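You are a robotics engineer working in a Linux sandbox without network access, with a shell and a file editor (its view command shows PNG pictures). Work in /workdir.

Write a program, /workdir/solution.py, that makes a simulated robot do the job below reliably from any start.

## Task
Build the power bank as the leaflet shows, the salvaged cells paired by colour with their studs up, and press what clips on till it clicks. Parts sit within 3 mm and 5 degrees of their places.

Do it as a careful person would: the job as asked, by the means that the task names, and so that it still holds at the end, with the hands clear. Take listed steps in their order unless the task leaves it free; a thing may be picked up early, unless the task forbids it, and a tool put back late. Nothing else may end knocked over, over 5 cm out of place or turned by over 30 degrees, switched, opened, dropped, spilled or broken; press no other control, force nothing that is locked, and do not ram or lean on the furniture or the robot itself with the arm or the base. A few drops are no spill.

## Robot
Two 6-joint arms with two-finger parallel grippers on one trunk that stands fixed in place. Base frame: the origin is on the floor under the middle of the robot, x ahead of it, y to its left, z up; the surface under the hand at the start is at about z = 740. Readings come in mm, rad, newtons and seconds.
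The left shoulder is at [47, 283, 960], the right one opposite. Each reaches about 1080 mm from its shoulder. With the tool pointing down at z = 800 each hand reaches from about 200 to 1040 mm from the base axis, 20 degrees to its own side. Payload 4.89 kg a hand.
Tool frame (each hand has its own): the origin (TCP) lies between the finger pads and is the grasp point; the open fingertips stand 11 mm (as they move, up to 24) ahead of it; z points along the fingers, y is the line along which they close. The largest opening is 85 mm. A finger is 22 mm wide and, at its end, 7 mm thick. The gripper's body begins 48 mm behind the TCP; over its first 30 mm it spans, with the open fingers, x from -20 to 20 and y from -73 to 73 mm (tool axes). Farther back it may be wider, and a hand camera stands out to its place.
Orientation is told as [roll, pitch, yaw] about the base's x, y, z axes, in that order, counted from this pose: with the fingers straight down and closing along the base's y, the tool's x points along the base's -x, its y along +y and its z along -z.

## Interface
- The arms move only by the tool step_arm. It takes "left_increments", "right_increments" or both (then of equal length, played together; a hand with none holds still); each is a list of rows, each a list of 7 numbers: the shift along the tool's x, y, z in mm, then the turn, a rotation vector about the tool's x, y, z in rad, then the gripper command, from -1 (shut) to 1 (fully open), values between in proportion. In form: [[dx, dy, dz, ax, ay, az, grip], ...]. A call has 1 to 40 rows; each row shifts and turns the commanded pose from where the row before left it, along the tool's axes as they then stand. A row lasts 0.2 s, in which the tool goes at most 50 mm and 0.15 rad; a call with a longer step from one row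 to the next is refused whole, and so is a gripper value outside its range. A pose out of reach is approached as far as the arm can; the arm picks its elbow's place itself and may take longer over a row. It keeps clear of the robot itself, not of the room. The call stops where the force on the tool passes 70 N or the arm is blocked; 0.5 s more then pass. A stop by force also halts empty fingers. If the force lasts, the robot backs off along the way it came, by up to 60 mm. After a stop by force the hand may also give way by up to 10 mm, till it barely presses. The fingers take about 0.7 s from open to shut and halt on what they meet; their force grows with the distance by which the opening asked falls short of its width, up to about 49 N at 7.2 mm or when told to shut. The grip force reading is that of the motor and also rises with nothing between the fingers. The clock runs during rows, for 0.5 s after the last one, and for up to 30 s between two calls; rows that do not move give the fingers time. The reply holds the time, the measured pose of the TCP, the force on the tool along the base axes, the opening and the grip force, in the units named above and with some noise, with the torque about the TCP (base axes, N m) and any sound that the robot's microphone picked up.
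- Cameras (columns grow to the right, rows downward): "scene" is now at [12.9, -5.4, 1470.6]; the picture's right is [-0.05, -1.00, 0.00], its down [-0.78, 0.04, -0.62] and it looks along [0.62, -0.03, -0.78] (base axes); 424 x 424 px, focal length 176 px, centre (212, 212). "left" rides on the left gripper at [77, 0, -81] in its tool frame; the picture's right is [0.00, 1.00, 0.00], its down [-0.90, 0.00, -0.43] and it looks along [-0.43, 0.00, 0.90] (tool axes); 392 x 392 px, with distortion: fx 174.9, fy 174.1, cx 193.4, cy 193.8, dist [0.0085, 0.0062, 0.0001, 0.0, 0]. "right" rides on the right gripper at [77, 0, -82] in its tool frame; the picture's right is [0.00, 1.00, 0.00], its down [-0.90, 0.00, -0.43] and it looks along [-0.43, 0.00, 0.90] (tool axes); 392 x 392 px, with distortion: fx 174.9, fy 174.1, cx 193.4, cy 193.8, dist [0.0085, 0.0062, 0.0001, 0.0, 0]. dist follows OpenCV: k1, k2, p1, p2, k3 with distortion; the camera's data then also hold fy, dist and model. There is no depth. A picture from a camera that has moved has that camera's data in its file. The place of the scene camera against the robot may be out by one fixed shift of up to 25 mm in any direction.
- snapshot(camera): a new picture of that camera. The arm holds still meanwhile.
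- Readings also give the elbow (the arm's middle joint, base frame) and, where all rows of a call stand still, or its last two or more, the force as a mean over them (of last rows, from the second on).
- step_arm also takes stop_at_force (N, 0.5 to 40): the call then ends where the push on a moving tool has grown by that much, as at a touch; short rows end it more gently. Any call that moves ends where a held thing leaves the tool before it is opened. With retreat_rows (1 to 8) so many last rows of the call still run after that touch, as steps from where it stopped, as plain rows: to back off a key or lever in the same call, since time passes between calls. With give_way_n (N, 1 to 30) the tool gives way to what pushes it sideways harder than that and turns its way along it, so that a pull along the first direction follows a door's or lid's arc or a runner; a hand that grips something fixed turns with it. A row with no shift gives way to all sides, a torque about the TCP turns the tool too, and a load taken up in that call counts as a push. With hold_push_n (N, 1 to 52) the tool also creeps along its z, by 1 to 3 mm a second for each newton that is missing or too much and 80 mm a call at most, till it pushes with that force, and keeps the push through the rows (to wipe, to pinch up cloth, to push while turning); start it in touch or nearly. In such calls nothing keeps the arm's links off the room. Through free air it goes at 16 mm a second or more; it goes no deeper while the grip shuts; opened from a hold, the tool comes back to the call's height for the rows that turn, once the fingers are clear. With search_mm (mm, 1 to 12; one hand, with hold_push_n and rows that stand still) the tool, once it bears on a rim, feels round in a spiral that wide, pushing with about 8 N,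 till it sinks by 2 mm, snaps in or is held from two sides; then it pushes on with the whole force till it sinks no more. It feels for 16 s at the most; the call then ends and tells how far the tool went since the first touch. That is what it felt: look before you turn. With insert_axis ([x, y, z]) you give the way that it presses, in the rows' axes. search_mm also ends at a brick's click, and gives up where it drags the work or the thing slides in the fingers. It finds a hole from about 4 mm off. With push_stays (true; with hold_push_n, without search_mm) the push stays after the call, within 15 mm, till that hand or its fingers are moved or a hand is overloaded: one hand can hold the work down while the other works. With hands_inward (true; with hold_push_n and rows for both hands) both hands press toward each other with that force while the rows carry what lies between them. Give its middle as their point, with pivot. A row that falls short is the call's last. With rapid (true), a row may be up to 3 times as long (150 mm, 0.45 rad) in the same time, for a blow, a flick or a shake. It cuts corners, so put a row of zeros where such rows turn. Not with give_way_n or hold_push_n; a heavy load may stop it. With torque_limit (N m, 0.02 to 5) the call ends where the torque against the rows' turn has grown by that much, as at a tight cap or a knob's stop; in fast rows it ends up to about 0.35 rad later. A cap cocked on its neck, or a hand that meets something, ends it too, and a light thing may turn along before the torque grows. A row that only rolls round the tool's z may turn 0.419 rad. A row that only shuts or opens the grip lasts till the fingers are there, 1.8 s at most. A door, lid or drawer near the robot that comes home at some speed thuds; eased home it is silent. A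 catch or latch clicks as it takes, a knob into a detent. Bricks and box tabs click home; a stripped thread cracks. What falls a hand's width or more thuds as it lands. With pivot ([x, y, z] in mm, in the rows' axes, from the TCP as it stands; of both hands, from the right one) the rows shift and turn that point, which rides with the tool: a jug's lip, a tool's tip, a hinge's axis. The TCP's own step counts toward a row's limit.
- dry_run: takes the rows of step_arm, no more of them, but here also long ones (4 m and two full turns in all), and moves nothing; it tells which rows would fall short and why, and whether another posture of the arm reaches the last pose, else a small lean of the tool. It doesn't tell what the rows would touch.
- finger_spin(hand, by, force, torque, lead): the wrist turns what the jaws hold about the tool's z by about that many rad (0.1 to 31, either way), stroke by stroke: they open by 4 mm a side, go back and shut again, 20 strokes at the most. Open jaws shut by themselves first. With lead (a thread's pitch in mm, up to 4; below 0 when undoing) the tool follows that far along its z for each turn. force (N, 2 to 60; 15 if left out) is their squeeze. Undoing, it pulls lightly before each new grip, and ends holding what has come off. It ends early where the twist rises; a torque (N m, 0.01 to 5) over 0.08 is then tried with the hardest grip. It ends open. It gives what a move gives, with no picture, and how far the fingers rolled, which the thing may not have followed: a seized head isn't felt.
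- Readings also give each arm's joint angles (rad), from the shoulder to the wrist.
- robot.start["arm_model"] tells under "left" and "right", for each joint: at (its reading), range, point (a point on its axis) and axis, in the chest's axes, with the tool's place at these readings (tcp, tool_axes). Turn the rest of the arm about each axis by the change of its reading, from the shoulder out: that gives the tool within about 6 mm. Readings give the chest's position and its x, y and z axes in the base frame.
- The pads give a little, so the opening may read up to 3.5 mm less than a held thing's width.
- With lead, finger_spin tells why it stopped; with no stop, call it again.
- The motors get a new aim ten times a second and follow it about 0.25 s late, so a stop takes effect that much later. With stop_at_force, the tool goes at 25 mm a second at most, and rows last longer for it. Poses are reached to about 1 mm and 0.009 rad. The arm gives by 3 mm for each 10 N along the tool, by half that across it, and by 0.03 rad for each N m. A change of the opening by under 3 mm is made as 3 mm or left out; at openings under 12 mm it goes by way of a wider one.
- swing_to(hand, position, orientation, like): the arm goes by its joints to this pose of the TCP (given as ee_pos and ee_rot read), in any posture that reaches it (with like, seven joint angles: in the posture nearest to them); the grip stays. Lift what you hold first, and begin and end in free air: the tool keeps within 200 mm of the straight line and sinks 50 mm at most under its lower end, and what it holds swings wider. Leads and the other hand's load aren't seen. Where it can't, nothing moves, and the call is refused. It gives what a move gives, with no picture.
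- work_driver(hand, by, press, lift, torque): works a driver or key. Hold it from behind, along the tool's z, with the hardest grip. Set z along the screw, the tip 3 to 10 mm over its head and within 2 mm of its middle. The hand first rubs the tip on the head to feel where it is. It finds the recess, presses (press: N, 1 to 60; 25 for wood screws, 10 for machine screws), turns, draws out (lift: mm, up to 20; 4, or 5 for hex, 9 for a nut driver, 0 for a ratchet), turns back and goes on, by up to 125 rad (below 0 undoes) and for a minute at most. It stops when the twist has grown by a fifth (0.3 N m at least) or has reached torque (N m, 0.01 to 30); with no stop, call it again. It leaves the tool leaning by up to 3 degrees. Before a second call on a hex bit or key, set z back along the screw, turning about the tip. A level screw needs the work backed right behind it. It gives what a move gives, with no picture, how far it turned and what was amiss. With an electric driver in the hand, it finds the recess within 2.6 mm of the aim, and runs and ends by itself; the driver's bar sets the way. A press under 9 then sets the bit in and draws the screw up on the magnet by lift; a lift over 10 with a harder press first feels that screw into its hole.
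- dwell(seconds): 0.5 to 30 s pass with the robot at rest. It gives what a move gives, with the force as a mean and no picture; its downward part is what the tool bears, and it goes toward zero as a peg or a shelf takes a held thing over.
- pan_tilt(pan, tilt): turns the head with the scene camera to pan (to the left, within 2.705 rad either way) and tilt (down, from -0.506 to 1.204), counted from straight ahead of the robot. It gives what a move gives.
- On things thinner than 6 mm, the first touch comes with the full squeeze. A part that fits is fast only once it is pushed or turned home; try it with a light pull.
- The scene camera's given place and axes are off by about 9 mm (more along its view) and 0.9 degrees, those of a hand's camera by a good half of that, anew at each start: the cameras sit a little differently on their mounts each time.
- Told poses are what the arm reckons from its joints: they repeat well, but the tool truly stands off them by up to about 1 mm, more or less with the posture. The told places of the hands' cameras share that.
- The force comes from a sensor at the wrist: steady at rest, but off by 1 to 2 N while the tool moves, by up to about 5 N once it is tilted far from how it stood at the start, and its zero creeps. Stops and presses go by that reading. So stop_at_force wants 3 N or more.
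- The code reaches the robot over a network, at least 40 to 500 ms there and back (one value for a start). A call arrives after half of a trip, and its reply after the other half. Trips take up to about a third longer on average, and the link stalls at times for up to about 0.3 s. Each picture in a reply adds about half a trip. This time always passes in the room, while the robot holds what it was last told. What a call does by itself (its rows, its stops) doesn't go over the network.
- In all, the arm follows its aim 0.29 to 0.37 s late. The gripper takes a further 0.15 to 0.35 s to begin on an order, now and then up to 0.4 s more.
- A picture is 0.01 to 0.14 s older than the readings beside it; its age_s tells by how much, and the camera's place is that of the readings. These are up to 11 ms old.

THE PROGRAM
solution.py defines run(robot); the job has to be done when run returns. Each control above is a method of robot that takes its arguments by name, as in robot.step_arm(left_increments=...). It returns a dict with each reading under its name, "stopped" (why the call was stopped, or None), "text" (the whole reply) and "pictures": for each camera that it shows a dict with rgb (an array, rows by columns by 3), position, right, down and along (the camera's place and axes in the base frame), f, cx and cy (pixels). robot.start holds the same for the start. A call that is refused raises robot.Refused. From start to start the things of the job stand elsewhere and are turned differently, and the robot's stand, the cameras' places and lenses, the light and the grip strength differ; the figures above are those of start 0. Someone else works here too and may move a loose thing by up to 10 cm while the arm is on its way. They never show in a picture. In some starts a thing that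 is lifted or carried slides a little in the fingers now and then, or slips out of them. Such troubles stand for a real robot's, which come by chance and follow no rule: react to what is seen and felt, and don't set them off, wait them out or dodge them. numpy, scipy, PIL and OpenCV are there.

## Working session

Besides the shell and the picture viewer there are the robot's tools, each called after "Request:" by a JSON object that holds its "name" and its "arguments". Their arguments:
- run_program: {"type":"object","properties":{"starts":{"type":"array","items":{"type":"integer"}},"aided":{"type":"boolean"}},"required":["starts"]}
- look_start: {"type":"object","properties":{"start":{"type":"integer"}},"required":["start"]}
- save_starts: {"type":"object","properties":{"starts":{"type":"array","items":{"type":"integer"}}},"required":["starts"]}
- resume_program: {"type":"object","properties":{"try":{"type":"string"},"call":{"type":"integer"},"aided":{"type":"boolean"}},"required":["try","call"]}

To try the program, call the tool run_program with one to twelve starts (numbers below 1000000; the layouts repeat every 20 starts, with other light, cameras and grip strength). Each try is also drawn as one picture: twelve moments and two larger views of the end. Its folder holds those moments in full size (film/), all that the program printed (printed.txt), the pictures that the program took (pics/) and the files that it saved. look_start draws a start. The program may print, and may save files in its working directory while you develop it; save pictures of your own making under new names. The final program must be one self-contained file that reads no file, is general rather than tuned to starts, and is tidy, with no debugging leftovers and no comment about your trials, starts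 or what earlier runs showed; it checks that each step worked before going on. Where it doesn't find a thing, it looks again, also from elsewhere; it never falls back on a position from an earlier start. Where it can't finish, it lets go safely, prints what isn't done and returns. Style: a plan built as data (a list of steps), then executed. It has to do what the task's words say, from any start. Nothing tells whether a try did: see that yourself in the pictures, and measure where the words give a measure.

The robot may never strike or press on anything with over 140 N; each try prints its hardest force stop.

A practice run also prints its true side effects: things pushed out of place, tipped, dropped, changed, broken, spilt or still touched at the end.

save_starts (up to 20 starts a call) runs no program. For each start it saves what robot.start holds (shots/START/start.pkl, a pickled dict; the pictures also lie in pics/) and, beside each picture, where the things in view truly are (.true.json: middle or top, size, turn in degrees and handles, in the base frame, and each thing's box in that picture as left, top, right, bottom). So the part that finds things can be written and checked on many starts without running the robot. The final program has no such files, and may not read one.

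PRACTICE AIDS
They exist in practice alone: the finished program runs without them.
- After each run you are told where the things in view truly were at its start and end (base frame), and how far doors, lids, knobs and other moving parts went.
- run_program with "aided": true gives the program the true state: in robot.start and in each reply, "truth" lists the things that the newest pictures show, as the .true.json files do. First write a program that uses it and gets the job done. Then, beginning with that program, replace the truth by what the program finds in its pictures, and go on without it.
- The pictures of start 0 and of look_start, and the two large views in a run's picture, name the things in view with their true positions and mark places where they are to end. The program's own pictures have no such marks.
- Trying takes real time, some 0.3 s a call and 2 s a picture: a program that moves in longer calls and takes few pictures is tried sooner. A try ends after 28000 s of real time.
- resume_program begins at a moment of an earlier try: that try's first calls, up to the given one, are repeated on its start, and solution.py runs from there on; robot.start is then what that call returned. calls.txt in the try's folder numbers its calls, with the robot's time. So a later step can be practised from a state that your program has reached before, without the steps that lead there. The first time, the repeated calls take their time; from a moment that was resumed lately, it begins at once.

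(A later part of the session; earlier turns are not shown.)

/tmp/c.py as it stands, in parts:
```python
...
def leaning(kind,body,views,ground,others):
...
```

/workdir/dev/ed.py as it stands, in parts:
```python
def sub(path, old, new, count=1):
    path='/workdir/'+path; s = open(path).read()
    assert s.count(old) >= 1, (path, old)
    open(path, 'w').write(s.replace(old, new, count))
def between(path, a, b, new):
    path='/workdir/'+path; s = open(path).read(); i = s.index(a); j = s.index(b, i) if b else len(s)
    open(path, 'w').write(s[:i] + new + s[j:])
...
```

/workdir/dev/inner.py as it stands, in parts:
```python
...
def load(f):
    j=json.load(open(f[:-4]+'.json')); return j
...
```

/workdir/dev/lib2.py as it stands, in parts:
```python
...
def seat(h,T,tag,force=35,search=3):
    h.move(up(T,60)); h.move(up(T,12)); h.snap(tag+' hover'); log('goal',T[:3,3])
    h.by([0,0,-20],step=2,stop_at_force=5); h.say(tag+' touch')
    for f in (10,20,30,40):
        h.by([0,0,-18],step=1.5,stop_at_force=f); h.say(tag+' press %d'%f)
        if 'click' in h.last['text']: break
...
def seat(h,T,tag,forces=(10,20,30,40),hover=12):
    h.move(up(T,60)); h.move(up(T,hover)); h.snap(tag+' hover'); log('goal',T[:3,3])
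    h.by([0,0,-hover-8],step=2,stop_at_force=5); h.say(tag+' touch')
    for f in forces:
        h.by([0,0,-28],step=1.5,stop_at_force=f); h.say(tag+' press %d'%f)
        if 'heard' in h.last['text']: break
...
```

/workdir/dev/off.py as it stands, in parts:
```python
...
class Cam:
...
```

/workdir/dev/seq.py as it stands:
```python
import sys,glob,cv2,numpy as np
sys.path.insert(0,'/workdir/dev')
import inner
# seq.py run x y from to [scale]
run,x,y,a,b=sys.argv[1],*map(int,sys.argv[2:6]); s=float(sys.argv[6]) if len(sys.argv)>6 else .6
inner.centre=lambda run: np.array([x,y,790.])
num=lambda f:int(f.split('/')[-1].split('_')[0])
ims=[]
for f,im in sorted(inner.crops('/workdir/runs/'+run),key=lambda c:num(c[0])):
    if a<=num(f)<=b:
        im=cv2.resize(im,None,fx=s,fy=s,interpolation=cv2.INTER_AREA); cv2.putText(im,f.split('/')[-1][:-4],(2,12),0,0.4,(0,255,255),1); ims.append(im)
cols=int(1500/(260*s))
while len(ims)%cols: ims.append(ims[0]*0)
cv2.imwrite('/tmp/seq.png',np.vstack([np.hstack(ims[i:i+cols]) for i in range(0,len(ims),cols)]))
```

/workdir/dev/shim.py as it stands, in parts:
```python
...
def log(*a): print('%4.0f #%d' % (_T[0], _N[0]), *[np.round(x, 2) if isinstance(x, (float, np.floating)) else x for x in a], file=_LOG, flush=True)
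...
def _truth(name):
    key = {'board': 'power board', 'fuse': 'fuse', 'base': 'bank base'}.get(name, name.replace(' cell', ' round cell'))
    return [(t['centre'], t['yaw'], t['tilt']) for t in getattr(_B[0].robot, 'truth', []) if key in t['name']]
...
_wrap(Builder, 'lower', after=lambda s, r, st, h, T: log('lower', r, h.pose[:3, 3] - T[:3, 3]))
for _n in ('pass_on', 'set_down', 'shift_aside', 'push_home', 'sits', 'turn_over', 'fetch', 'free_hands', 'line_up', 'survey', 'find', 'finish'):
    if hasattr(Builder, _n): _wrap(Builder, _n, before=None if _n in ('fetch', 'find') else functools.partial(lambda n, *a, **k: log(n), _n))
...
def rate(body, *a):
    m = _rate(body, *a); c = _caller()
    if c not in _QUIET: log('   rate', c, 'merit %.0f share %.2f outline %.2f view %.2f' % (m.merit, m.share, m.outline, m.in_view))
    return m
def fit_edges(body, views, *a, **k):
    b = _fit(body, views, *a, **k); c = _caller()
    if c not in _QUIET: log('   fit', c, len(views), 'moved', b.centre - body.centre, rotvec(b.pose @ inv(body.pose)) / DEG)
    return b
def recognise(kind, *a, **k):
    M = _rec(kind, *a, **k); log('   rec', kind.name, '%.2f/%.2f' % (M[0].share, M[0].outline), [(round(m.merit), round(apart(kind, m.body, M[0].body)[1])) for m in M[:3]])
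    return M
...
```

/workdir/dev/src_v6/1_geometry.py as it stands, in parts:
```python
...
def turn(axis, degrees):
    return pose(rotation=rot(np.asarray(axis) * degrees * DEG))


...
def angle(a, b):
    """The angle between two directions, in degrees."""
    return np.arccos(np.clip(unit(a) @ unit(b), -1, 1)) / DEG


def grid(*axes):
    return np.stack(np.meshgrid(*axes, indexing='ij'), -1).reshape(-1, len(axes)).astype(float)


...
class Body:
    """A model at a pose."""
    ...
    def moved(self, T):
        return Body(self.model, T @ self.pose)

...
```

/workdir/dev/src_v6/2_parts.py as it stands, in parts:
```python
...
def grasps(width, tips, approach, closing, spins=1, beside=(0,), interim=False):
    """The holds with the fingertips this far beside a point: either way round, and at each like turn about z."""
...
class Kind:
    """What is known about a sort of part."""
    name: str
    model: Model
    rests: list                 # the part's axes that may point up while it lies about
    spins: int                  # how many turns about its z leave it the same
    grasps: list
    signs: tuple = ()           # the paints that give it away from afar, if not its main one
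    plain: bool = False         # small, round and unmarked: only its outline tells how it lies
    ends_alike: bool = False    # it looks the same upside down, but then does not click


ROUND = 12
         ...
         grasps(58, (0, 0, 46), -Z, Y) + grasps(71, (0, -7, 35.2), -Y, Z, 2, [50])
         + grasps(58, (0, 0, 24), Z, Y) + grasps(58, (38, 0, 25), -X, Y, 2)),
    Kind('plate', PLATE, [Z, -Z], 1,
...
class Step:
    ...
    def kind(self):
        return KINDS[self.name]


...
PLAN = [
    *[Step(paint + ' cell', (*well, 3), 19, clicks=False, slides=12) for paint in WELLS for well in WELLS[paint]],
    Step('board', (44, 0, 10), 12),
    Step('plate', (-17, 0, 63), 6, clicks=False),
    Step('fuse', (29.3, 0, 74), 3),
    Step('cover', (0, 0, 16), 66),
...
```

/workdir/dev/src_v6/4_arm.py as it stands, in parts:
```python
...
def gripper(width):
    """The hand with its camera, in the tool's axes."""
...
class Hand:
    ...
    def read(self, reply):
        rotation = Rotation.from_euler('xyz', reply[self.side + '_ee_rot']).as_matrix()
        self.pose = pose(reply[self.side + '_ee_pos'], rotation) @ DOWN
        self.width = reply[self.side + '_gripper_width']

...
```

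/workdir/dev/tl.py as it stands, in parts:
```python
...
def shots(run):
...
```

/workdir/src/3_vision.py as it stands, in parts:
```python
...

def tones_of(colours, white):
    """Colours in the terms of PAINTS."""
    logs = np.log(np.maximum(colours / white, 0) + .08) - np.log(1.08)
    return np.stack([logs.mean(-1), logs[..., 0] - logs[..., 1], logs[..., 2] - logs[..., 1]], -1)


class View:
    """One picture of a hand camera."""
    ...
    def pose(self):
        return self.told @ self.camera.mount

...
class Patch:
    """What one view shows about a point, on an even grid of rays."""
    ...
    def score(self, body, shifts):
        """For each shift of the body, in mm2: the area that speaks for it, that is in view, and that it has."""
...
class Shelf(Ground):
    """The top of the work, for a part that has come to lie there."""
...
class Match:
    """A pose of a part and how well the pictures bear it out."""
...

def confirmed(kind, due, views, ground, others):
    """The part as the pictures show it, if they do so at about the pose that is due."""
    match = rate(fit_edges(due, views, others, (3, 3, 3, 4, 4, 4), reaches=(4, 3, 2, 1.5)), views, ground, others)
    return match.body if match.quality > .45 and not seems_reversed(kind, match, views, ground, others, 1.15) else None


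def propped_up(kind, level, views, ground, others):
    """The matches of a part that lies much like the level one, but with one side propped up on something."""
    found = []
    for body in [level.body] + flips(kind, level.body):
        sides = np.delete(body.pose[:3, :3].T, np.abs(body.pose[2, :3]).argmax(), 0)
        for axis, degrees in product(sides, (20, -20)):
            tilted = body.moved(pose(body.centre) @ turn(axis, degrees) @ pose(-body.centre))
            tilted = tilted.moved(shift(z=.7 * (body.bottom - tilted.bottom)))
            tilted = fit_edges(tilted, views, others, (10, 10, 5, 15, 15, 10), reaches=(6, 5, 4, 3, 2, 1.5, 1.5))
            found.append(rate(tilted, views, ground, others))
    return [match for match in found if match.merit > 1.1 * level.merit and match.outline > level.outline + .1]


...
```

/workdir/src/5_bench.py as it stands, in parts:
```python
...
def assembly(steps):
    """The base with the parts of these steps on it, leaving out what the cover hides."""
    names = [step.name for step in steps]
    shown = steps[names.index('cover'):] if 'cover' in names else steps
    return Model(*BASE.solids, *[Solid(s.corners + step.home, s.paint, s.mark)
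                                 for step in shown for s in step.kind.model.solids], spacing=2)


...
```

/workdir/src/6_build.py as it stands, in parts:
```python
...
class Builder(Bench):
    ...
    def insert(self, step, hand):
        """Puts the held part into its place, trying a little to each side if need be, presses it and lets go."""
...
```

```bash
cd /workdir; for s in 63; do echo == $s; grep -A26 "DROP board" runs/032_start$s/log.txt | cut -c1-210; done; echo == 62; grep -A60 "DROP pink" runs/032_start62/log.txt | grep -v "   arm" | cut -c1-230; python3 dev/seq.py 032_start63 649 -50 290 345 1.0; cp /tmp/seq.png /tmp/a.png; python3 dev/seq.py 032_start71 599 0 400 470 1.0; cp /tmp/seq.png /tmp/b.png; python3 dev/seq.py 032_start62 599 -100 130 220 1.0; python3 - <<'E'
import cv2,numpy as np
ims=[cv2.imread(f)[:260] for f in ('/tmp/a.png','/tmp/b.png')]+[cv2.imread('/tmp/seq.png')[:520]]
cv2.imwrite('/tmp/c.png',np.vstack(ims))
E
```

```text
== 63
 466 #266 DROP board [-3.9 -6.6 11.1]
 467 #267 !! TROUBLE in play the board slipped out of the fingers
 467 #267 free_hands
 469 #268 ==== STEP board 6
 481 #272    rec board 0.24/0.37 [(178, 0), (154, 178), (52, 179)]
 490 #276    rec board 0.27/0.28 [(151, 0), (94, 178), (64, 178)]
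 490 #276    fit confirmed 4 moved [-0.2  0.2  0.3] [ 2.4  0.2 -0.5]
 490 #276    rate confirmed merit -457 share -0.21 outline 0.21 view 0.88
 490 #276 examine board 0 [649.2 -98.1 788. ] [  0.   0. -90.] [([649.0, -85.0, 796.0], -90.0, 22)]
 490 #276 survey
 523 #294 stock 7 cov(760,-314|90) pla(451,208|61) han(646,-295|92) dis(516,-292|67) fus(523,85|64) but(549,-60|82) len(572,-162|70)
 541 #304 stock 8 cov(760,-314|90) pla(451,208|61) han(646,-295|92) dis(516,-292|67) fus(523,85|64) but(549,-60|82) len(572,-162|70) boa(647,-82|38)
 550 #308    rec board 0.29/0.30 [(344, 0), (181, 179), (164, 179)]
 559 #312    rec board 0.23/0.61 [(263, 0), (165, 180), (88, 176)]
 559 #312    fit confirmed 4 moved [0.3 0.4 1.7] [ 1.  -0.1 -1.9]
 559 #312    rate confirmed merit 223 share 0.20 outline 0.32 view 0.82
 559 #312 examine board 0 [647.6 -82.4 778.5] [  2.7   1.2 103.4] [([649.0, -85.0, 796.0], -90.0, 22)]
 572 #316    fit locate_work 2 moved [-0.2 -0.3 -0.1] [-0.  -0.  -0.1]
 572 #316    rate locate_work merit 4855 share 0.50 outline 0.71 view 1.00
 572 #316 work r [649.  -50.9 746. ][  0.    0.  -90.1] [([649.0, -50.0, 757.0], -90.0, 0)]
 572 #316    rec board -0.34/0.33 [(-402, 0), (-559, 178), (-571, 179)]
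 572 #316    rec board -0.67/0.27 [(-717, 0), (-730, 179), (-777, 179)]
 572 #316    rec board 0.24/0.30 [(279, 0), (133, 180), (-25, 180)]
 572 #316    rec board 0.34/0.34 [(554, 0), (455, 176), (307, 178)]
 572 #316    fit confirmed 2 moved [0.9 1.9 0.1] [ 4.2 -1.   0.1]
 572 #316    rate confirmed merit -599 share -0.29 outline 0.21 view 0.85
 572 #316 survey
== 62
 203 #98 DROP pink cell [ 3.3 -4.9  9.4]
 205 #99 !! TROUBLE in play the pink cell slipped out of the fingers
 205 #99 free_hands
 207 #100 ==== STEP pink cell 2
 214 #104    rec pink cell 0.12/0.04 [(36, 0), (36, 180)]
 222 #108    rec pink cell 0.47/0.54 [(330, 0), (314, 23), (306, 175)]
 222 #108 examine pink cell 4 [607.  -76.  785.9] [158.9 -36.6 -26.9] [([559.0, 200.0, 778.0], -32.0, 0), ([606.0, -74.0, 793.0], -150.0, 22)]
 222 #108 shift_aside
 222 #108 !! TROUBLE in shift_aside the fingers cannot get at the pink cell
 222 #108 free_hands
 255 #109 ==== STEP pink cell 2
 262 #113    rec pink cell -0.15/0.32 [(-45, 0), (-56, 178)]
 271 #117    rec pink cell 0.69/0.75 [(529, 0), (358, 177), (231, 162)]
 271 #117 examine pink cell 4 [606.  -75.1 792. ] [-20.1 -15.9  -4.9] [([559.0, 200.0, 778.0], -32.0, 0), ([606.0, -74.0, 793.0], -150.0, 22)]
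 271 #117 shift_aside
 271 #117 !! TROUBLE in shift_aside the fingers cannot get at the pink cell
 271 #117 free_hands
 303 #118 ==== STEP pink cell 2
 311 #122    rec pink cell -0.05/0.48 [(-22, 0), (-24, 179)]
 319 #126    rec pink cell 0.08/0.39 [(48, 0), (43, 179)]
 319 #126    fit confirmed 4 moved [-0.1  0.5  0.2] [ 1.1 -0.2  1.6]
 319 #126    rate confirmed merit 552 share 0.73 outline 0.80 view 0.86
 319 #126 examine pink cell 4 [605.9 -74.7 792.1] [-18.9 -16.   -3.6] [([559.0, 200.0, 778.0], -32.0, 0), ([606.0, -74.0, 793.0], -150.0, 22)]
 319 #126 shift_aside
 319 #126 !! TROUBLE in shift_aside the fingers cannot get at the pink cell
 319 #126 free_hands
 352 #127 ==== STEP pink cell 2
 360 #131    rec pink cell 0.00/0.53 [(2, 0), (-16, 178)]
 368 #135    rec pink cell 0.09/0.42 [(51, 0), (47, 179)]
 368 #135    fit confirmed 4 moved [-0.   0.1  0.3] [0.2 0.7 2.4]
 368 #135    rate confirmed merit 557 share 0.74 outline 0.81 view 0.86
 368 #135 examine pink cell 4 [605.9 -74.6 792.4] [-18.8 -15.3  -1.2] [([559.0, 200.0, 778.0], -32.0, 0), ([606.0, -74.0, 793.0], -150.0, 22)]
 368 #135 shift_aside
 368 #135 pick r [602.1 -74.5 837.4][  4.2   6.3 -62.3] 31.75
 394 #143    fit pick 1 moved [ 0.7 -1.  -0.1] [-0.  -0.   0.2]
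 394 #143    rate pick merit 252 share 0.62 outline 0.82 view 0.99
 394 #143    fit pick 5 moved [ 0.  -0.1  0.5] [-0.2  1.2  2.8]
 397 #144 grip r 18.4 off [-0.2  0.  -0.4][-0.   0.7 -0. ]
 397 #145    held pink cell truth-exp in tool [-0.4  0.5 -0.1] tilt 23 yaw -149.0 [-18.4 -14.8  -0.7]
 400 #146 set_down
 418 #154    rec pink cell 0.83/0.77 [(771, 0), (499, 180)]
 418 #154 examine pink cell 2 [ 489.  -339.1  778. ] [-0.   0.   2.7] [([559.0, 200.0, 778.0], -32.0, 0), ([490.0, -339.0, 778.0], -151.0, 0)]
 427 #158    fit locate_work 2 moved [-0.  -0.3 -0.5] [ 0.   0.  -0.2]
 427 #158    rate locate_work merit 7066 share 0.85 outline 0.91 view 1.00
 427 #158 work r [598.7 -99.4 746. ][  0.    0.  -90.2] [([599.0, -100.0, 757.0], -90.0, 0)]
 427 #158 pick r [ 489.  -339.1  823.8][-0.   0.   2.7] 32
 437 #164    fit pick 1 moved [-0.1  0.2  0.1] [ 0. -0.  1.]
 437 #164    rate pick merit 691 share 0.78 outline 0.92 view 1.00
 437 #164    fit pick 3 moved [ 0.1  0.1 -0.1] [0.  0.  3.5]
 440 #165 grip r 18.1 off [ 0.3  0.  -0.4][ 0.  -0.1  0. ]
 440 #166    held pink cell truth-exp in tool [-1.  -0.  -1.1] tilt 1 yaw -151.0 [-0.3 -0.   3. ]
 443 #167 insert r
 443 #167 line_up
 446 #169    held pink cell truth-exp in tool [-0.7 -0.2 -0.7] tilt 0 yaw -94.0 [ 0.1 -0.4 59.6]
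 446 #169    fit line_up 1 moved [-0.4  0.4  0.7] [ 0.2 -0.   0.1]
 446 #169    fit line_up 1 moved [-0.7  0.4  1.7] [-0.1 -0.3 -0. ]
 446 #169    fit line_up 1 moved [-0.  -0.2  0. ] [-0.   0.   0.1]
 446 #169    rate line_up merit 5395 share 0.85 outline 0.90 view 0.88
```

View /tmp/c.png

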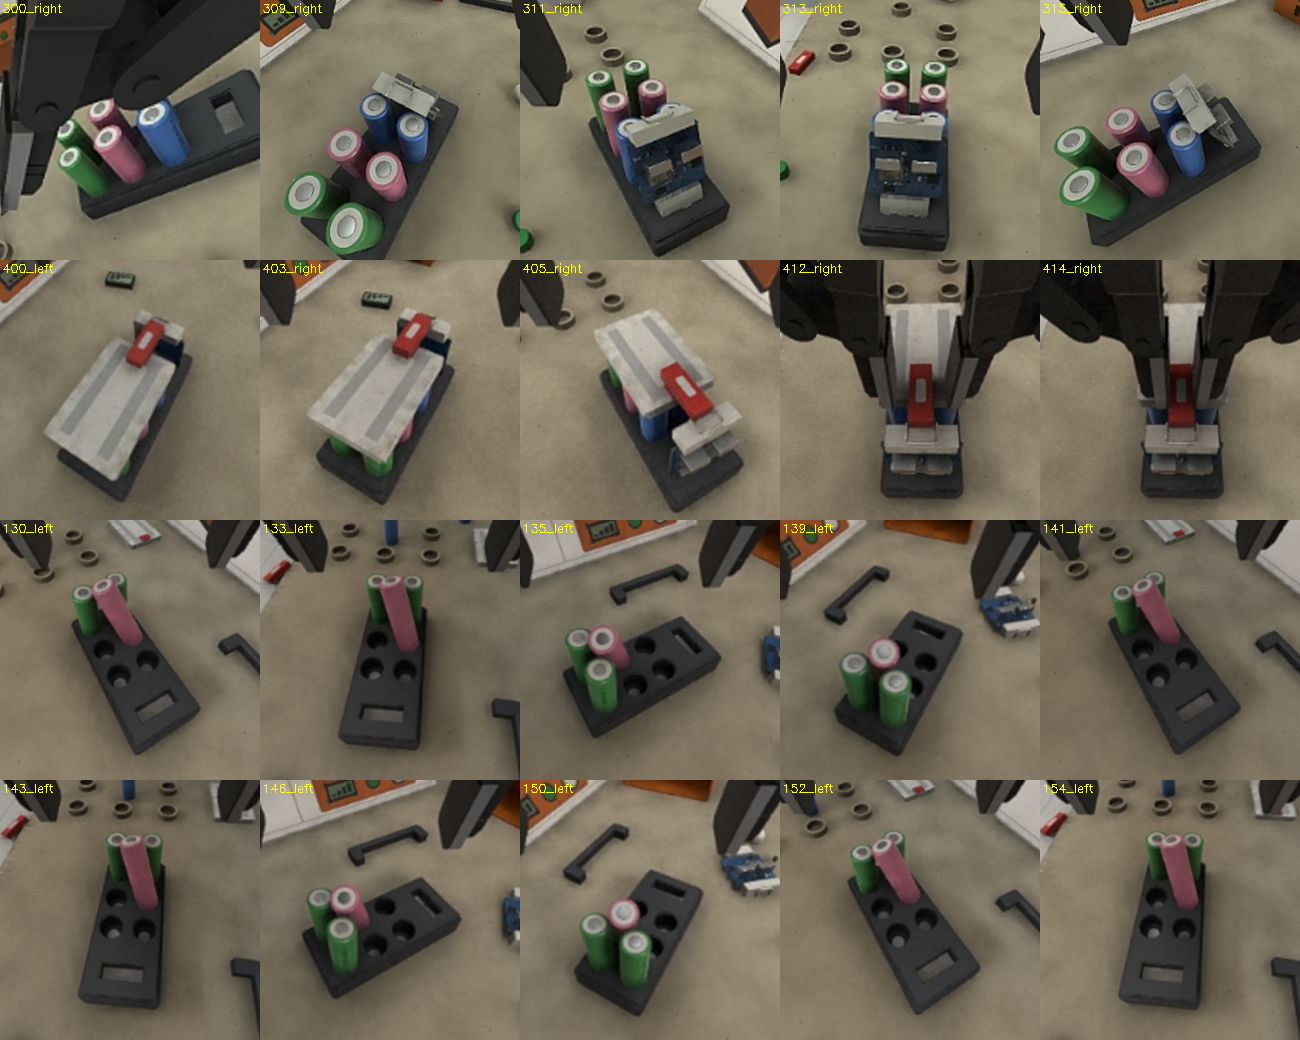

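```bash
cd /workdir; python3 - <<'E'
import pickle
for s in (67,71,74):
    S=pickle.load(open(f'runs/032_start{s}/shots.pkl','rb'))
    t=[x for q in S[-12:] for x in q['truth'] if 'cover' in x['name'] or 'bank base' in x['name']]
    print(s,t[-2:])
E
python3 dev/seq.py 032_start71 599 0 470 560 1.0; sed -n '/def floor/,/def snapshot/p' src/5_bench.py; sed -n '/^def between_pads/,/def close_on/p' src/6_build.py | sed -n 1,125p
```

```text
67 [{'name': 'power bank base', 'centre': [650.0, 100.0, 757.0], 'size': [126.0, 58.0, 22.0], 'yaw': -90.0, 'tilt': 0, 'foot_top_z': [746.0, 768.0]}, {'name': 'orange power bank cover', 'centre': [650.0, 100.0, 800.0], 'size': [126.0, 58.0, 72.0], 'yaw': -90.0, 'tilt': 0, 'foot_top_z': [763.0, 836.0]}]
71 [{'name': 'orange power bank cover', 'centre': [602.0, -8.0, 802.0], 'size': [126.0, 58.0, 72.0], 'yaw': -90.0, 'tilt': 2, 'foot_top_z': [763.0, 840.0]}, {'name': 'power bank base', 'centre': [602.0, -3.0, 757.0], 'size': [126.0, 58.0, 22.0], 'yaw': -89.0, 'tilt': 0, 'foot_top_z': [746.0, 768.0]}]
74 [{'name': 'power bank base', 'centre': [600.0, 99.0, 757.0], 'size': [126.0, 58.0, 22.0], 'yaw': -90.0, 'tilt': 0, 'foot_top_z': [746.0, 768.0]}, {'name': 'orange power bank cover', 'centre': [600.0, 100.0, 800.0], 'size': [126.0, 58.0, 72.0], 'yaw': -90.0, 'tilt': 0, 'foot_top_z': [763.0, 836.0]}]
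    def floor(self):
        return [Body(TABLE, np.eye(4))] + ([Body(MAT, pose(self.ground.origin))] if self.fixed else [])

    def room(self, bodies, obstacles, within):
        return min((body.gap(other, within) for body in bodies for other in obstacles), default=within)

    def is_free(self, hand, T, margin):
        obstacles = self.things() + self.floor() + self.other(hand).bodies()
        return hand.reaches(T) and self.room(hand.bodies(T, WIDEST), obstacles, margin) >= margin

    def travel(self, hand, goal, opening=WIDEST):
        """Takes the hand to the pose: straight where the way is clear, else over the top."""
        obstacles = self.things() + self.floor() + self.other(hand).bodies()
        start, widths = hand.pose, {round(hand.width), round(hand.width if hand.held else opening)}

        def is_clear(stops, most):
            for T in (T for a, b in zip([start] + stops, stops) for T in hand.way(a, b, 14)):
                margin = min(most, *(.2 * np.linalg.norm((T - end)[:3, 3]) - 1 for end in (start, goal)))
                bodies = [body for width in widths for body in hand.bodies(T, width)]
                if margin > 0 and (not hand.reaches(T) or self.room(bodies, obstacles, margin) < margin):
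                    return False
            return True

        ways = [[goal]] + [[raised(start, height), raised(goal, height), goal] for height in (890, 940, 990)]
        ways += [[raised(start, 960), tool((x, hand.sign * y, z)), raised(goal, 960), goal] for x, y, z in DETOURS]
        choices = [(way, 15) for way in ways] + [(way, most) for most in (6, 1.5) for way in ways[2:]]
        stops = next((way for way, most in choices if is_clear(way, most)), None)
        if not stops:
            raise Trouble(f'the {hand.side} hand finds no clear way')
        if not hand.held:
            hand.opening = opening
        hand.move(*stops)

    def park(self, hand):
        spot = np.array(PARK) * (1, hand.sign, 1)
        if np.linalg.norm(hand.pose[:3, 3] - spot) > 30:
            self.travel(hand, tool(spot))

    def snapshot(self, hand):
def between_pads(part, T):
    """The part in the tool's axes, once the pads of the tool at T have centred and squared it."""
    pads = shift(z=tip(part.grasp.width) - 5)
    off = inv(T @ pads) @ part.body.pose @ part.grasp.pose @ pads
    kept = pose(off[:3, 3] * (1, 0, 1), rot(rotvec(off) * Y))
    return Body(part.kind.model, pads @ kept @ inv(pads) @ inv(part.grasp.pose))


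def uppermost(body):
    """The axis of the body that points most nearly up, in its own axes."""
    k = np.abs(body.pose[2, :3]).argmax()
    return np.eye(3)[k] * np.sign(body.pose[2, k])


def levelled(body):
    """The orientation in which the body lies flat on the side that is lowest now."""
    up = body.pose[:3, :3] @ uppermost(body)
    return turn(unit(np.cross(up, Z)), angle(up, Z)) @ pose(rotation=body.pose[:3, :3])


def improvised(part, pitches):
    """Holds on a part as it lies, by any two sides that are square to the pads, with the hand leaning so much."""
    model, up, found = part.kind.model, uppermost(part.body), []
    for yaw, pitch in product(range(0, 360, 30 if part.kind.spins == ROUND and up[2] else 90), pitches):
        frame = pose(model.centre) @ inv(standing_on(up)) @ turn(Z, yaw)
        length, _, height = np.abs(apply(inv(frame), model.corners)).max(0)
        deepest = max(height - 14, 1.3 - height + 11 * abs(np.sin(pitch * DEG)))
        for along, lift in product(length * np.array([0, .5, -.5, 1, -1]), (0, 1.5, 3)):
            tips = frame @ tool((along, 0, deepest + lift), 0, pitch)
            x, y, z = apply(inv(tips), model.skin).T
            inner, outer = y[(abs(x) < 8) & (z < -2.5)], y[(abs(x) < 13) & (z < 2)]
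            if len(inner) and np.ptp(outer) < min(np.ptp(inner) + .6, WIDEST - 6):
                middle, width = (inner.min() + inner.max()) / 2, np.ptp(inner)
                cost = lift + abs(pitch) / 10 + abs(along) / 5 + width / 20
                found.append(Grasp(tips @ shift(y=middle, z=-tip(width)), width, cost))
    return found


def meetings(giver, toward):
    """The giver's turns, set at the place where the hands meet, for a taker coming in this way (the giver's axes)."""
    def frame(a, b):
        return np.c_[unit(a + b), unit(a - b), unit(np.cross(a, b))]

    if abs(toward[2]) < .4:
        return [pose((550, 0, 905), frame(unit((0, -giver.sign, -1)), unit((0, giver.sign, -1))) @ frame(Z, toward).T)]
    return [shift(590, 0, 1045) @ turn(Z, yaw) @ turn(X, -90 * giver.sign) @ turn(Z, roll) @ DOWN
            for yaw, roll in product((38, -38), (0, 50, -50)) if toward[2] < -.9]


class Builder(Bench):
    """Picks, passes, fits and checks parts."""

    def __init__(self, robot):
        super().__init__(robot)
        self.stuck = set()      # the steps whose parts do not go home from where they stand
        self.unsure = []        # those whose parts may have come off again

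    @property
    def clicked(self):
        """Whether the part that is being fitted has been heard to click."""
        return self.heard['click'] > 0

    # ---- planning

    def clearance(self, hand, T, opening, obstacles, back=(0, 8, 16, 30, 45)):
        """The room that the open hand has on its way in to T."""
        if not hand.reaches(T, T @ shift(z=-60)):
            return -9
        return self.room([Body(gripper(round(opening)), T @ shift(z=-b)) for b in back], obstacles, 8)

    def picks(self, part, grasps_, steepest=8, others=None):
        """The ways to take the part as it lies: (hand, grasp, opening), the best first."""
        found, others = [], self.things(part) if others is None else others
        for grasp, hand in product(grasps_, self.hands):
            T = part.body.pose @ grasp.pose
            if angle(T[:3, 2], -Z) > steepest or self.clearance(hand, T, grasp.width, self.floor(), [0]) < .7:
                continue
            for spare in (14, 8):
                opening = min(WIDEST, grasp.width + spare)
                room = min(self.clearance(hand, T, opening, others), self.clearance(hand, T, grasp.width, others, [0]))
                if room > 1.2:
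                    far_side = max(0., -hand.sign * T[1, 3])
                    cost = abs(hand.posture(T)[1]) / 30 + far_side / 20 + (8 - room) + (14 - spare) / 2 + grasp.cost
                    found.append((cost, hand, grasp, opening))
                    break
        return [pick[1:] for pick in sorted(found, key=lambda pick: pick[0])]

    def placings(self, step, hand, held, width):
        """The tool's poses that put the held part home, the easiest first."""
        found, obstacles = [], self.things(*[p for p in self.loose if p.kind is step.kind])
        for k in range(step.kind.spins):
            T = self.base @ pose(step.home) @ turn(Z, 360 * k / step.kind.spins) @ inv(held)
            room = self.clearance(hand, shift(z=step.slides) @ T, width + 6, obstacles, [0, 20])
            if room > -1 and hand.reaches(shift(z=step.entry + 30) @ T):
                found.append((abs(hand.posture(T)[1]) / 30 - min(room, 3), T))
        return [T for _, T in sorted(found, key=lambda f: f[0])]

    def can_fit(self, step, hand, grasp):
        return not grasp.interim and bool(self.placings(step, hand, inv(grasp.pose), grasp.width))

    def passes(self, step, giver, held, width):
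        """The ways to pass the held part on, so that it gets nearer to upright: (giver's pose, taker's grasp)."""
        taker, found = self.other(giver), []
        for grasp in [grasp for grasp in step.kind.grasps if grasp.from_above or grasp.interim and held[2, 2] > .9]:
            toward, ways = (held @ grasp.pose)[:3, 2], []
            for meeting in meetings(giver, toward):
                T = meeting @ pose(-apply(held, step.kind.model.centre))
                taking = T @ held @ grasp.pose
                if giver.reaches(T, T @ shift(z=-60)) and taker.reaches(taking, taking @ shift(z=-60)):
                    ways.append((abs(taker.posture(taking)[1]) + abs(giver.posture(T)[1]), T, taking))
            for strain, T, taking in sorted(ways, key=lambda way: way[0])[:1]:
                room = min(self.clearance(taker, taking, grasp.width + 14, [Body(gripper(round(width) + 8), T)]),
                           self.clearance(taker, taking, grasp.width, [Body(gripper(round(width)), T)], [0]))
                if room > (1.2 if grasp.interim else 2) and (grasp.interim or self.can_fit(step, taker, grasp)):
                    found.append((strain - 20 * room + 300 * grasp.interim, T, grasp))
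        return [way[1:] for way in sorted(found, key=lambda way: way[0])]

    def leads_home(self, step, hand, grasp):
        """Whether the part, held like this, can be fitted at once or passed on."""
        if grasp.from_above:
            return self.can_fit(step, hand, grasp)
        return bool(self.passes(step, hand, inv(grasp.pose), grasp.width))

    def free_spots(self, near, radius):
        """Points on the work board with room around them, the roomiest and nearest first."""
```

View /tmp/seq.png

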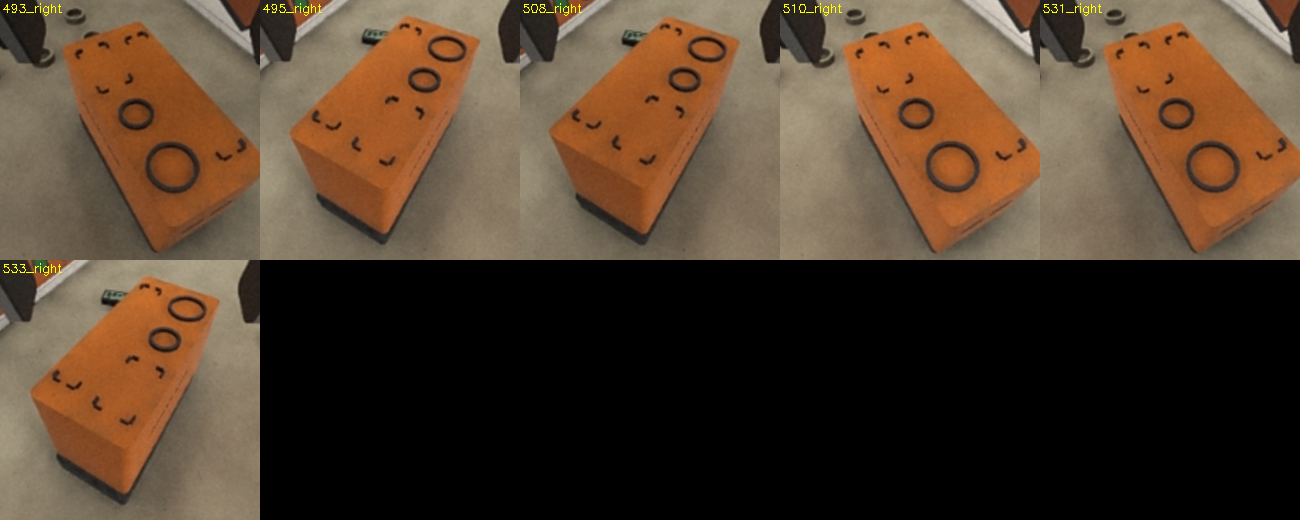

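```bash
cd /workdir; cat > dev/land.py <<'E'
import re,sys,glob,pickle,numpy as np
exec(open('/workdir/dev/off.py').read())
key={'board':'power board','cover':'cover','plate':'plate','fuse':'fuse','display':'display','button':'button','lens':'lens','handle':'handle'}
for f in sorted(sum([glob.glob(p+'/log.txt') for p in sys.argv[1:]],[])):
    L=open(f).read().split('\n'); S=None
    for i,l in enumerate(L):
        m=re.search(r'#(\d+) DROP (.*) \[',l)
        if m:
            S=S or pickle.load(open(f.replace('log.txt','shots.pkl'),'rb')); n=int(m[1]); k=key.get(m[2],m[2].replace(' cell',' round cell'))
            q=next(s for s in S if s['n']>n); step=PLAN[q['done']]; seat=Body(step.kind.model,q['base']@pose(step.home))
            ts=next(([t for t in s['truth'] if k in t['name']] for s in S if s['n']>n and any(k in t['name'] for t in s['truth'])),[])
            t=min(ts,key=lambda t:np.linalg.norm(t['centre']-seat.centre)) if ts else None
            nxt=next((j for j in range(i,len(L)) if '==== STEP' in L[j] and int(L[j].split()[-1])>q['done']),len(L)-2)
            acts=[x.split()[2] for x in L[i:nxt] if len(x.split())>2 and x.split()[2] in('survey','shift_aside','pass_on','push_home','insert')]
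            print(f[5:-8],n,m[2],l[l.index('['):],'->',t and (np.round((t['centre']-seat.centre)@q['base'][:3,:3]),t['tilt']),int(L[nxt].split()[0])-int(l.split()[0]),'s',' '.join(acts[:8]))
E
python3 dev/land.py 'runs/032*'
```

```text
032_start60 210 board [6.4 5.2 8.4] -> (array([ 29.,  -1., -27.]), 114) 178 s shift_aside pass_on insert
032_start60 316 fuse [ 0.7  0.7 -0. ] -> (array([-0.,  1.,  1.]), 0) 35 s push_home
032_start60 425 button [-0.2  0.4  0. ] -> (array([-21.,  18.,   2.]), 92) 642 s shift_aside pass_on insert push_home pass_on pass_on pass_on insert
032_start62 98 pink cell [ 3.3 -4.9  9.4] -> (array([-8., -6., 12.]), 22) 264 s shift_aside shift_aside shift_aside shift_aside insert push_home
032_start62 448 display [-0.4 -0.3  0. ] -> (array([-0.,  0.,  1.]), 0) 111 s shift_aside insert
032_start62 560 lens [ 0.5 -0.1 -0. ] -> (array([1., 1., 1.]), 0) 32 s push_home
032_start62 608 handle [-3.2 -9.2  4.1] -> (array([ 4.,  4., -3.]), 97) 102 s pass_on insert
032_start63 98 pink cell [0.2 0.2 0. ] -> (array([-1., -0., -0.]), 0) 30 s push_home
032_start63 266 board [-3.9 -6.6 11.1] -> (array([-13.,  -0.,   8.]), 22) 2439 s survey survey survey survey survey survey survey survey
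032_start65 262 plate [-0.3  0.3  0. ] -> (array([ 0., -6.,  2.]), 7) 105 s shift_aside insert
032_start65 327 fuse [ 0.3 -0.2  0. ] -> (array([ 0., -1.,  1.]), 0) 31 s push_home
032_start65 409 display [ 0.6 10.9  6.4] -> (array([-6., -4.,  1.]), 5) 104 s shift_aside insert
032_start65 474 button [-0.2 -0.5  0. ] -> (array([ 1., -1.,  1.]), 0) 37 s push_home
032_start67 384 cover [ 0.3 -0.4  0. ] -> (array([-1.,  1.,  3.]), 0) 1482 s survey survey survey survey survey survey survey survey
032_start68 219 board [-0.2 -0.5 -0. ] -> (array([-1., -0.,  2.]), 0) 48 s push_home
032_start68 298 fuse [1.4 1.4 1.7] -> (array([-1.,  0.,  1.]), 0) 30 s push_home
032_start68 417 lens [ 2.6 -0.6 11.6] -> (array([-86., -91., -83.]), 90) 332 s survey pass_on survey shift_aside survey insert
032_start71 413 cover [-0.5 -0.6  0. ] -> (array([ 6., -0.,  5.]), 2) 1421 s survey survey survey survey survey survey survey survey
032_start74 197 blue cell [-0.1 -0.2  0. ] -> (array([ 0.,  1., -0.]), 0) 22 s push_home
032_start74 360 cover [ 0.7  0.  -0. ] -> (array([-1.,  1.,  3.]), 0) 1372 s survey survey survey survey survey survey survey survey
032_start75 322 fuse [-0.5 -0.1 -0. ] -> (array([-1.,  1.,  1.]), 0) 31 s push_home
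032_start75 400 display [-0.2 -0.3  0. ] -> (array([-0., -0.,  1.]), 0) 29 s push_home
032_start75 463 lens [-5.3 -9.1  8.1] -> (array([ 16., -12.,   1.]), 11) 90 s shift_aside insert
032_start75 542 handle [-2.1  2.9  6.5] -> (array([-12.,  66., -91.]), 90) 190 s survey shift_aside pass_on insert push_home
032_start78 273 fuse [-0.1  0.3 -0. ] -> (array([-0.,  1.,  1.]), 0) 33 s push_home
032_start78 350 display [ 0.  -0.4 -0. ] -> (array([ 42., -61., -87.]), 180) 329 s survey survey pass_on insert
032_start78 525 lens [-0.9 -0.4 -0. ] -> (array([-0., -0.,  1.]), 0) 34 s push_home
032_start78 571 handle [-0.1  0.8  0. ] -> (array([-1.,  0.,  1.]), 0) 107 s shift_aside insert
```

```bash
cd /workdir; sed -n 1,22p src/1_geometry.py; python3 - <<'E'
import sys; sys.path.insert(0,'dev')
from ed import *
sub(P,"""    ends_alike: bool = False    # it looks the same upside down, but then does not click
""","""    ends_alike: bool = False    # it looks the same upside down, but then does not click
    hollow: bool = False        # it goes over the work and hides it
""")
sub(P,"""+ grasps(58, (38, 0, 25), -X, Y, 2)),""","""+ grasps(58, (38, 0, 25), -X, Y, 2), hollow=True),""")
between(V,'def confirmed(','def propped_up(','''def askew(kind, due, views, ground, others):
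    """The best match of a part that has fallen onto its place: in it, or standing high, off to a side or leaning."""
    cell = max(1.3, kind.model.radius / 13)
    steps = np.arange(-(15 // cell), 15 // cell + 1) * cell
    shifts, rough = grid(steps, steps, steps[steps >= 0]), []
    patches = [Patch(view, kind.model, due.centre, 20, cell, ground, others) for view in views]
    for x, y in product((0, -11, 11, -22, 22), repeat=2):
        body = due.moved(pose(due.centre) @ turn(X, x) @ turn(Y, y) @ pose(-due.centre))
        merit = sum(patch.score(body, shifts)[0] for patch in patches)
        rough.append(Match(body.moved(pose(shifts[merit.argmax()])), merit.max()))
    fits = [fit_edges(match.body, views, others, (10, 10, 8, 15, 15, 10), reaches=(6, 5, 4, 3, 2, 1.5, 1.5))
            for match in sorted(rough, key=lambda match: -match.merit)[:6]]
    fits.append(fit_edges(due, views, others, SEATED, reaches=(4, 3, 2, 1.5)))
    return max((rate(body, views, ground, others) for body in fits), key=lambda match: match.quality)


''')
sub(V,'''def tones_of(''','''SEATED = (3, 3, 3, 4, 4, 4)     # how far a part that is in its place may be off it: mm and degrees


def tones_of(''')
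E
cat > /tmp/t3.py <<'E'
exec(open('/workdir/dev/off.py').read())
import re,time,warnings; warnings.simplefilter('ignore')
key={'board':'power board','cover':'cover','plate':'plate','fuse':'fuse','display':'display','button':'button','lens':'lens','handle':'handle'}
def mk(q):
    c=Cam(q['side']); c.mount,c.white,c.tint=q['mount'],q['white'],q['tint']
    v=View(q['pic'],c); v.hands=[Body(gripper(round(w)),T) for T,w in q['hands']]; return v
def job(a):
    f,n,name=a
    S=pickle.load(open(f.replace('log.txt','shots.pkl'),'rb')); k=key.get(name,name.replace(' cell',' round cell'))
    q=next(s for s in S if s['n']>n); step=PLAN[q['done']]; seat=Body(step.kind.model,q['base']@pose(step.home))
    near=[s for s in S if s['n']>n and s['done']==q['done'] and np.linalg.norm(mk(s).eye-seat.centre)<260 and angle(seat.centre-mk(s).eye,mk(s).pose[:3,2])<12][:4 if name in('board',) else 2]
    views=[mk(s) for s in near]; work=Body(assembly(tuple(PLAN[:q['done']])),q['base'])
    ts=[t for s in near for t in s['truth'] if k in t['name']]
    t=min(ts,key=lambda t:np.linalg.norm(t['centre']-seat.centre)) if ts else None
    others=[] if step.kind.hollow else [work]; g=Shelf(q['origin'],seat.bottom)
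    t0=time.time(); m=askew(step.kind,seat,views,g,others); dt=time.time()-t0
    r=recognise(step.kind,views,seat.centre,g,others,30)[0]
    d=lambda m:'q%.2f s%.2f o%.2f err %s tilt %.0f'%(m.quality,m.share,m.outline,t and '%.1f'%np.linalg.norm(m.body.centre-t['centre']),angle(m.body.pose[:3,2],Z))
    return '%s %-9s truth off %s tilt %s | askew %s %.0fs | rec %s'%(f[14:-8],name,t and '%.0f'%np.linalg.norm(t['centre']-seat.centre),t and t['tilt'],d(m),dt,d(r))
J=[(f,int(m[1]),m[2]) for f in sorted(glob.glob('runs/032*/log.txt')) for m in re.finditer(r'#(\d+) DROP (.*) \[',open(f).read())]
from multiprocessing import Pool
print('\n'.join(Pool(4).map(job,J)))
E
nproc; time python3 /tmp/t3.py
```

```text
"""Builds the power bank that the leaflet shows.

The job is the list PLAN. Every part is found with the hand cameras by matching a solid model of it,
turned upright between the two hands where it lies on its side, pressed into its place and checked.
Lengths are in mm and poses are 4 x 4 matrices.
"""
import re
from collections import Counter
from dataclasses import dataclass
from functools import cached_property, lru_cache, partial
from itertools import product

import cv2
import numpy as np
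from scipy.spatial import ConvexHull
from scipy.spatial.transform import Rotation

# ---------------------------------------------------------------------------------------- geometry

DEG = np.pi / 180
X, Y, Z = np.eye(3)

2
60 board     truth off 25 tilt 1 | askew q0.25 s-0.24 o0.50 err 34.2 tilt 9 5s | rec q0.26 s0.10 o0.33 err 53.0 tilt 90
60 fuse      truth off 1 tilt 0 | askew q0.68 s0.58 o0.73 err 0.9 tilt 2 4s | rec q0.69 s0.59 o0.74 err 0.9 tilt 2
60 button    truth off 27 tilt 92 | askew q0.32 s-0.32 o0.64 err 11.6 tilt 36 3s | rec q0.76 s0.35 o0.97 err 0.4 tilt 87
62 pink cell truth off 16 tilt 22 | askew q0.78 s0.54 o0.90 err 7.4 tilt 23 2s | rec q0.07 s0.12 o0.04 err 35.4 tilt 90
62 display   truth off 1 tilt 0 | askew q0.66 s0.21 o0.88 err 0.5 tilt 0 4s | rec q0.58 s0.20 o0.78 err 2.7 tilt 5
62 lens      truth off 1 tilt 0 | askew q0.91 s0.73 o1.00 err 1.2 tilt 0 3s | rec q0.91 s0.72 o1.00 err 1.2 tilt 0
62 handle    truth off 7 tilt 97 | askew q0.33 s-0.11 o0.56 err 6.5 tilt 14 3s | rec q0.75 s0.36 o0.94 err 0.9 tilt 101
63 pink cell truth off 1 tilt 0 | askew q0.76 s0.49 o0.90 err 2.2 tilt 2 2s | rec q0.76 s0.48 o0.90 err 2.0 tilt 1
63 board     truth off 15 tilt 22 | askew q0.72 s0.52 o0.82 err 1.3 tilt 21 5s | rec q0.28 s0.27 o0.28 err 31.9 tilt 90
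65 plate     truth off 6 tilt 7 | askew q0.92 s0.89 o0.94 err 1.4 tilt 7 4s | rec q0.92 s0.89 o0.94 err 1.4 tilt 7
65 fuse      truth off 2 tilt 0 | askew q0.75 s0.64 o0.81 err 1.9 tilt 2 4s | rec q0.74 s0.62 o0.80 err 1.9 tilt 1
65 display   truth off 7 tilt 5 | askew q0.73 s0.38 o0.91 err 1.0 tilt 3 4s | rec q0.73 s0.37 o0.91 err 1.0 tilt 4
65 button    truth off 2 tilt 0 | askew q0.73 s0.61 o0.79 err 2.1 tilt 20 2s | rec q0.70 s0.69 o0.70 err 1.6 tilt 0
67 cover     truth off 3 tilt 0 | askew q0.96 s0.93 o0.98 err 2.2 tilt 0 6s | rec q0.96 s0.93 o0.98 err 2.1 tilt 0
68 board     truth off 2 tilt 0 | askew q0.53 s0.09 o0.74 err 0.9 tilt 0 5s | rec q0.21 s0.14 o0.24 err 25.8 tilt 87
68 fuse      truth off 2 tilt 0 | askew q0.68 s0.54 o0.74 err 0.8 tilt 3 4s | rec q0.68 s0.54 o0.75 err 0.9 tilt 1
68 lens      truth off 150 tilt 90 | askew q0.26 s-0.94 o0.86 err 148.7 tilt 0 4s | rec q-0.03 s-0.96 o0.44 err 133.8 tilt 91
71 cover     truth off 7 tilt 2 | askew q0.95 s0.91 o0.97 err 2.2 tilt 2 6s | rec q0.91 s0.90 o0.91 err 2.1 tilt 2
74 blue cell truth off 1 tilt 0 | askew q0.72 s0.54 o0.82 err 2.0 tilt 1 2s | rec q0.73 s0.52 o0.84 err 2.0 tilt 1
74 cover     truth off 3 tilt 0 | askew q0.96 s0.93 o0.98 err 2.2 tilt 0 6s | rec q0.73 s0.82 o0.69 err 16.3 tilt 90
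75 fuse      truth off 2 tilt 0 | askew q0.72 s0.62 o0.77 err 1.0 tilt 1 3s | rec q0.71 s0.62 o0.75 err 0.9 tilt 1
75 display   truth off 1 tilt 0 | askew q0.70 s0.27 o0.92 err 0.3 tilt 0 4s | rec q0.70 s0.27 o0.92 err 0.3 tilt 0
75 lens      truth off 20 tilt 11 | askew q0.85 s0.59 o0.98 err 1.3 tilt 13 4s | rec q0.85 s0.57 o0.99 err 0.9 tilt 5
75 handle    truth off 113 tilt 90 | askew q0.31 s-0.42 o0.68 err 104.6 tilt 25 3s | rec q-0.02 s-0.79 o0.36 err 124.7 tilt 90
78 fuse      truth off 1 tilt 0 | askew q0.68 s0.56 o0.74 err 0.4 tilt 2 4s | rec q0.66 s0.55 o0.72 err 0.5 tilt 2
78 display   truth off 114 tilt 180 | askew q-0.02 s-0.97 o0.45 err 105.5 tilt 41 3s | rec q-0.05 s-0.96 o0.41 err 104.2 tilt 91
78 lens      truth off 1 tilt 0 | askew q0.87 s0.62 o1.00 err 1.6 tilt 6 3s | rec q0.87 s0.61 o1.00 err 1.6 tilt 1
78 handle    truth off 1 tilt 0 | askew q0.76 s0.62 o0.83 err 6.1 tilt 23 2s | rec q0.65 s0.49 o0.73 err 1.6 tilt 5
real	1m0.200s
user	1m53.873s
sys	0m3.747s
```

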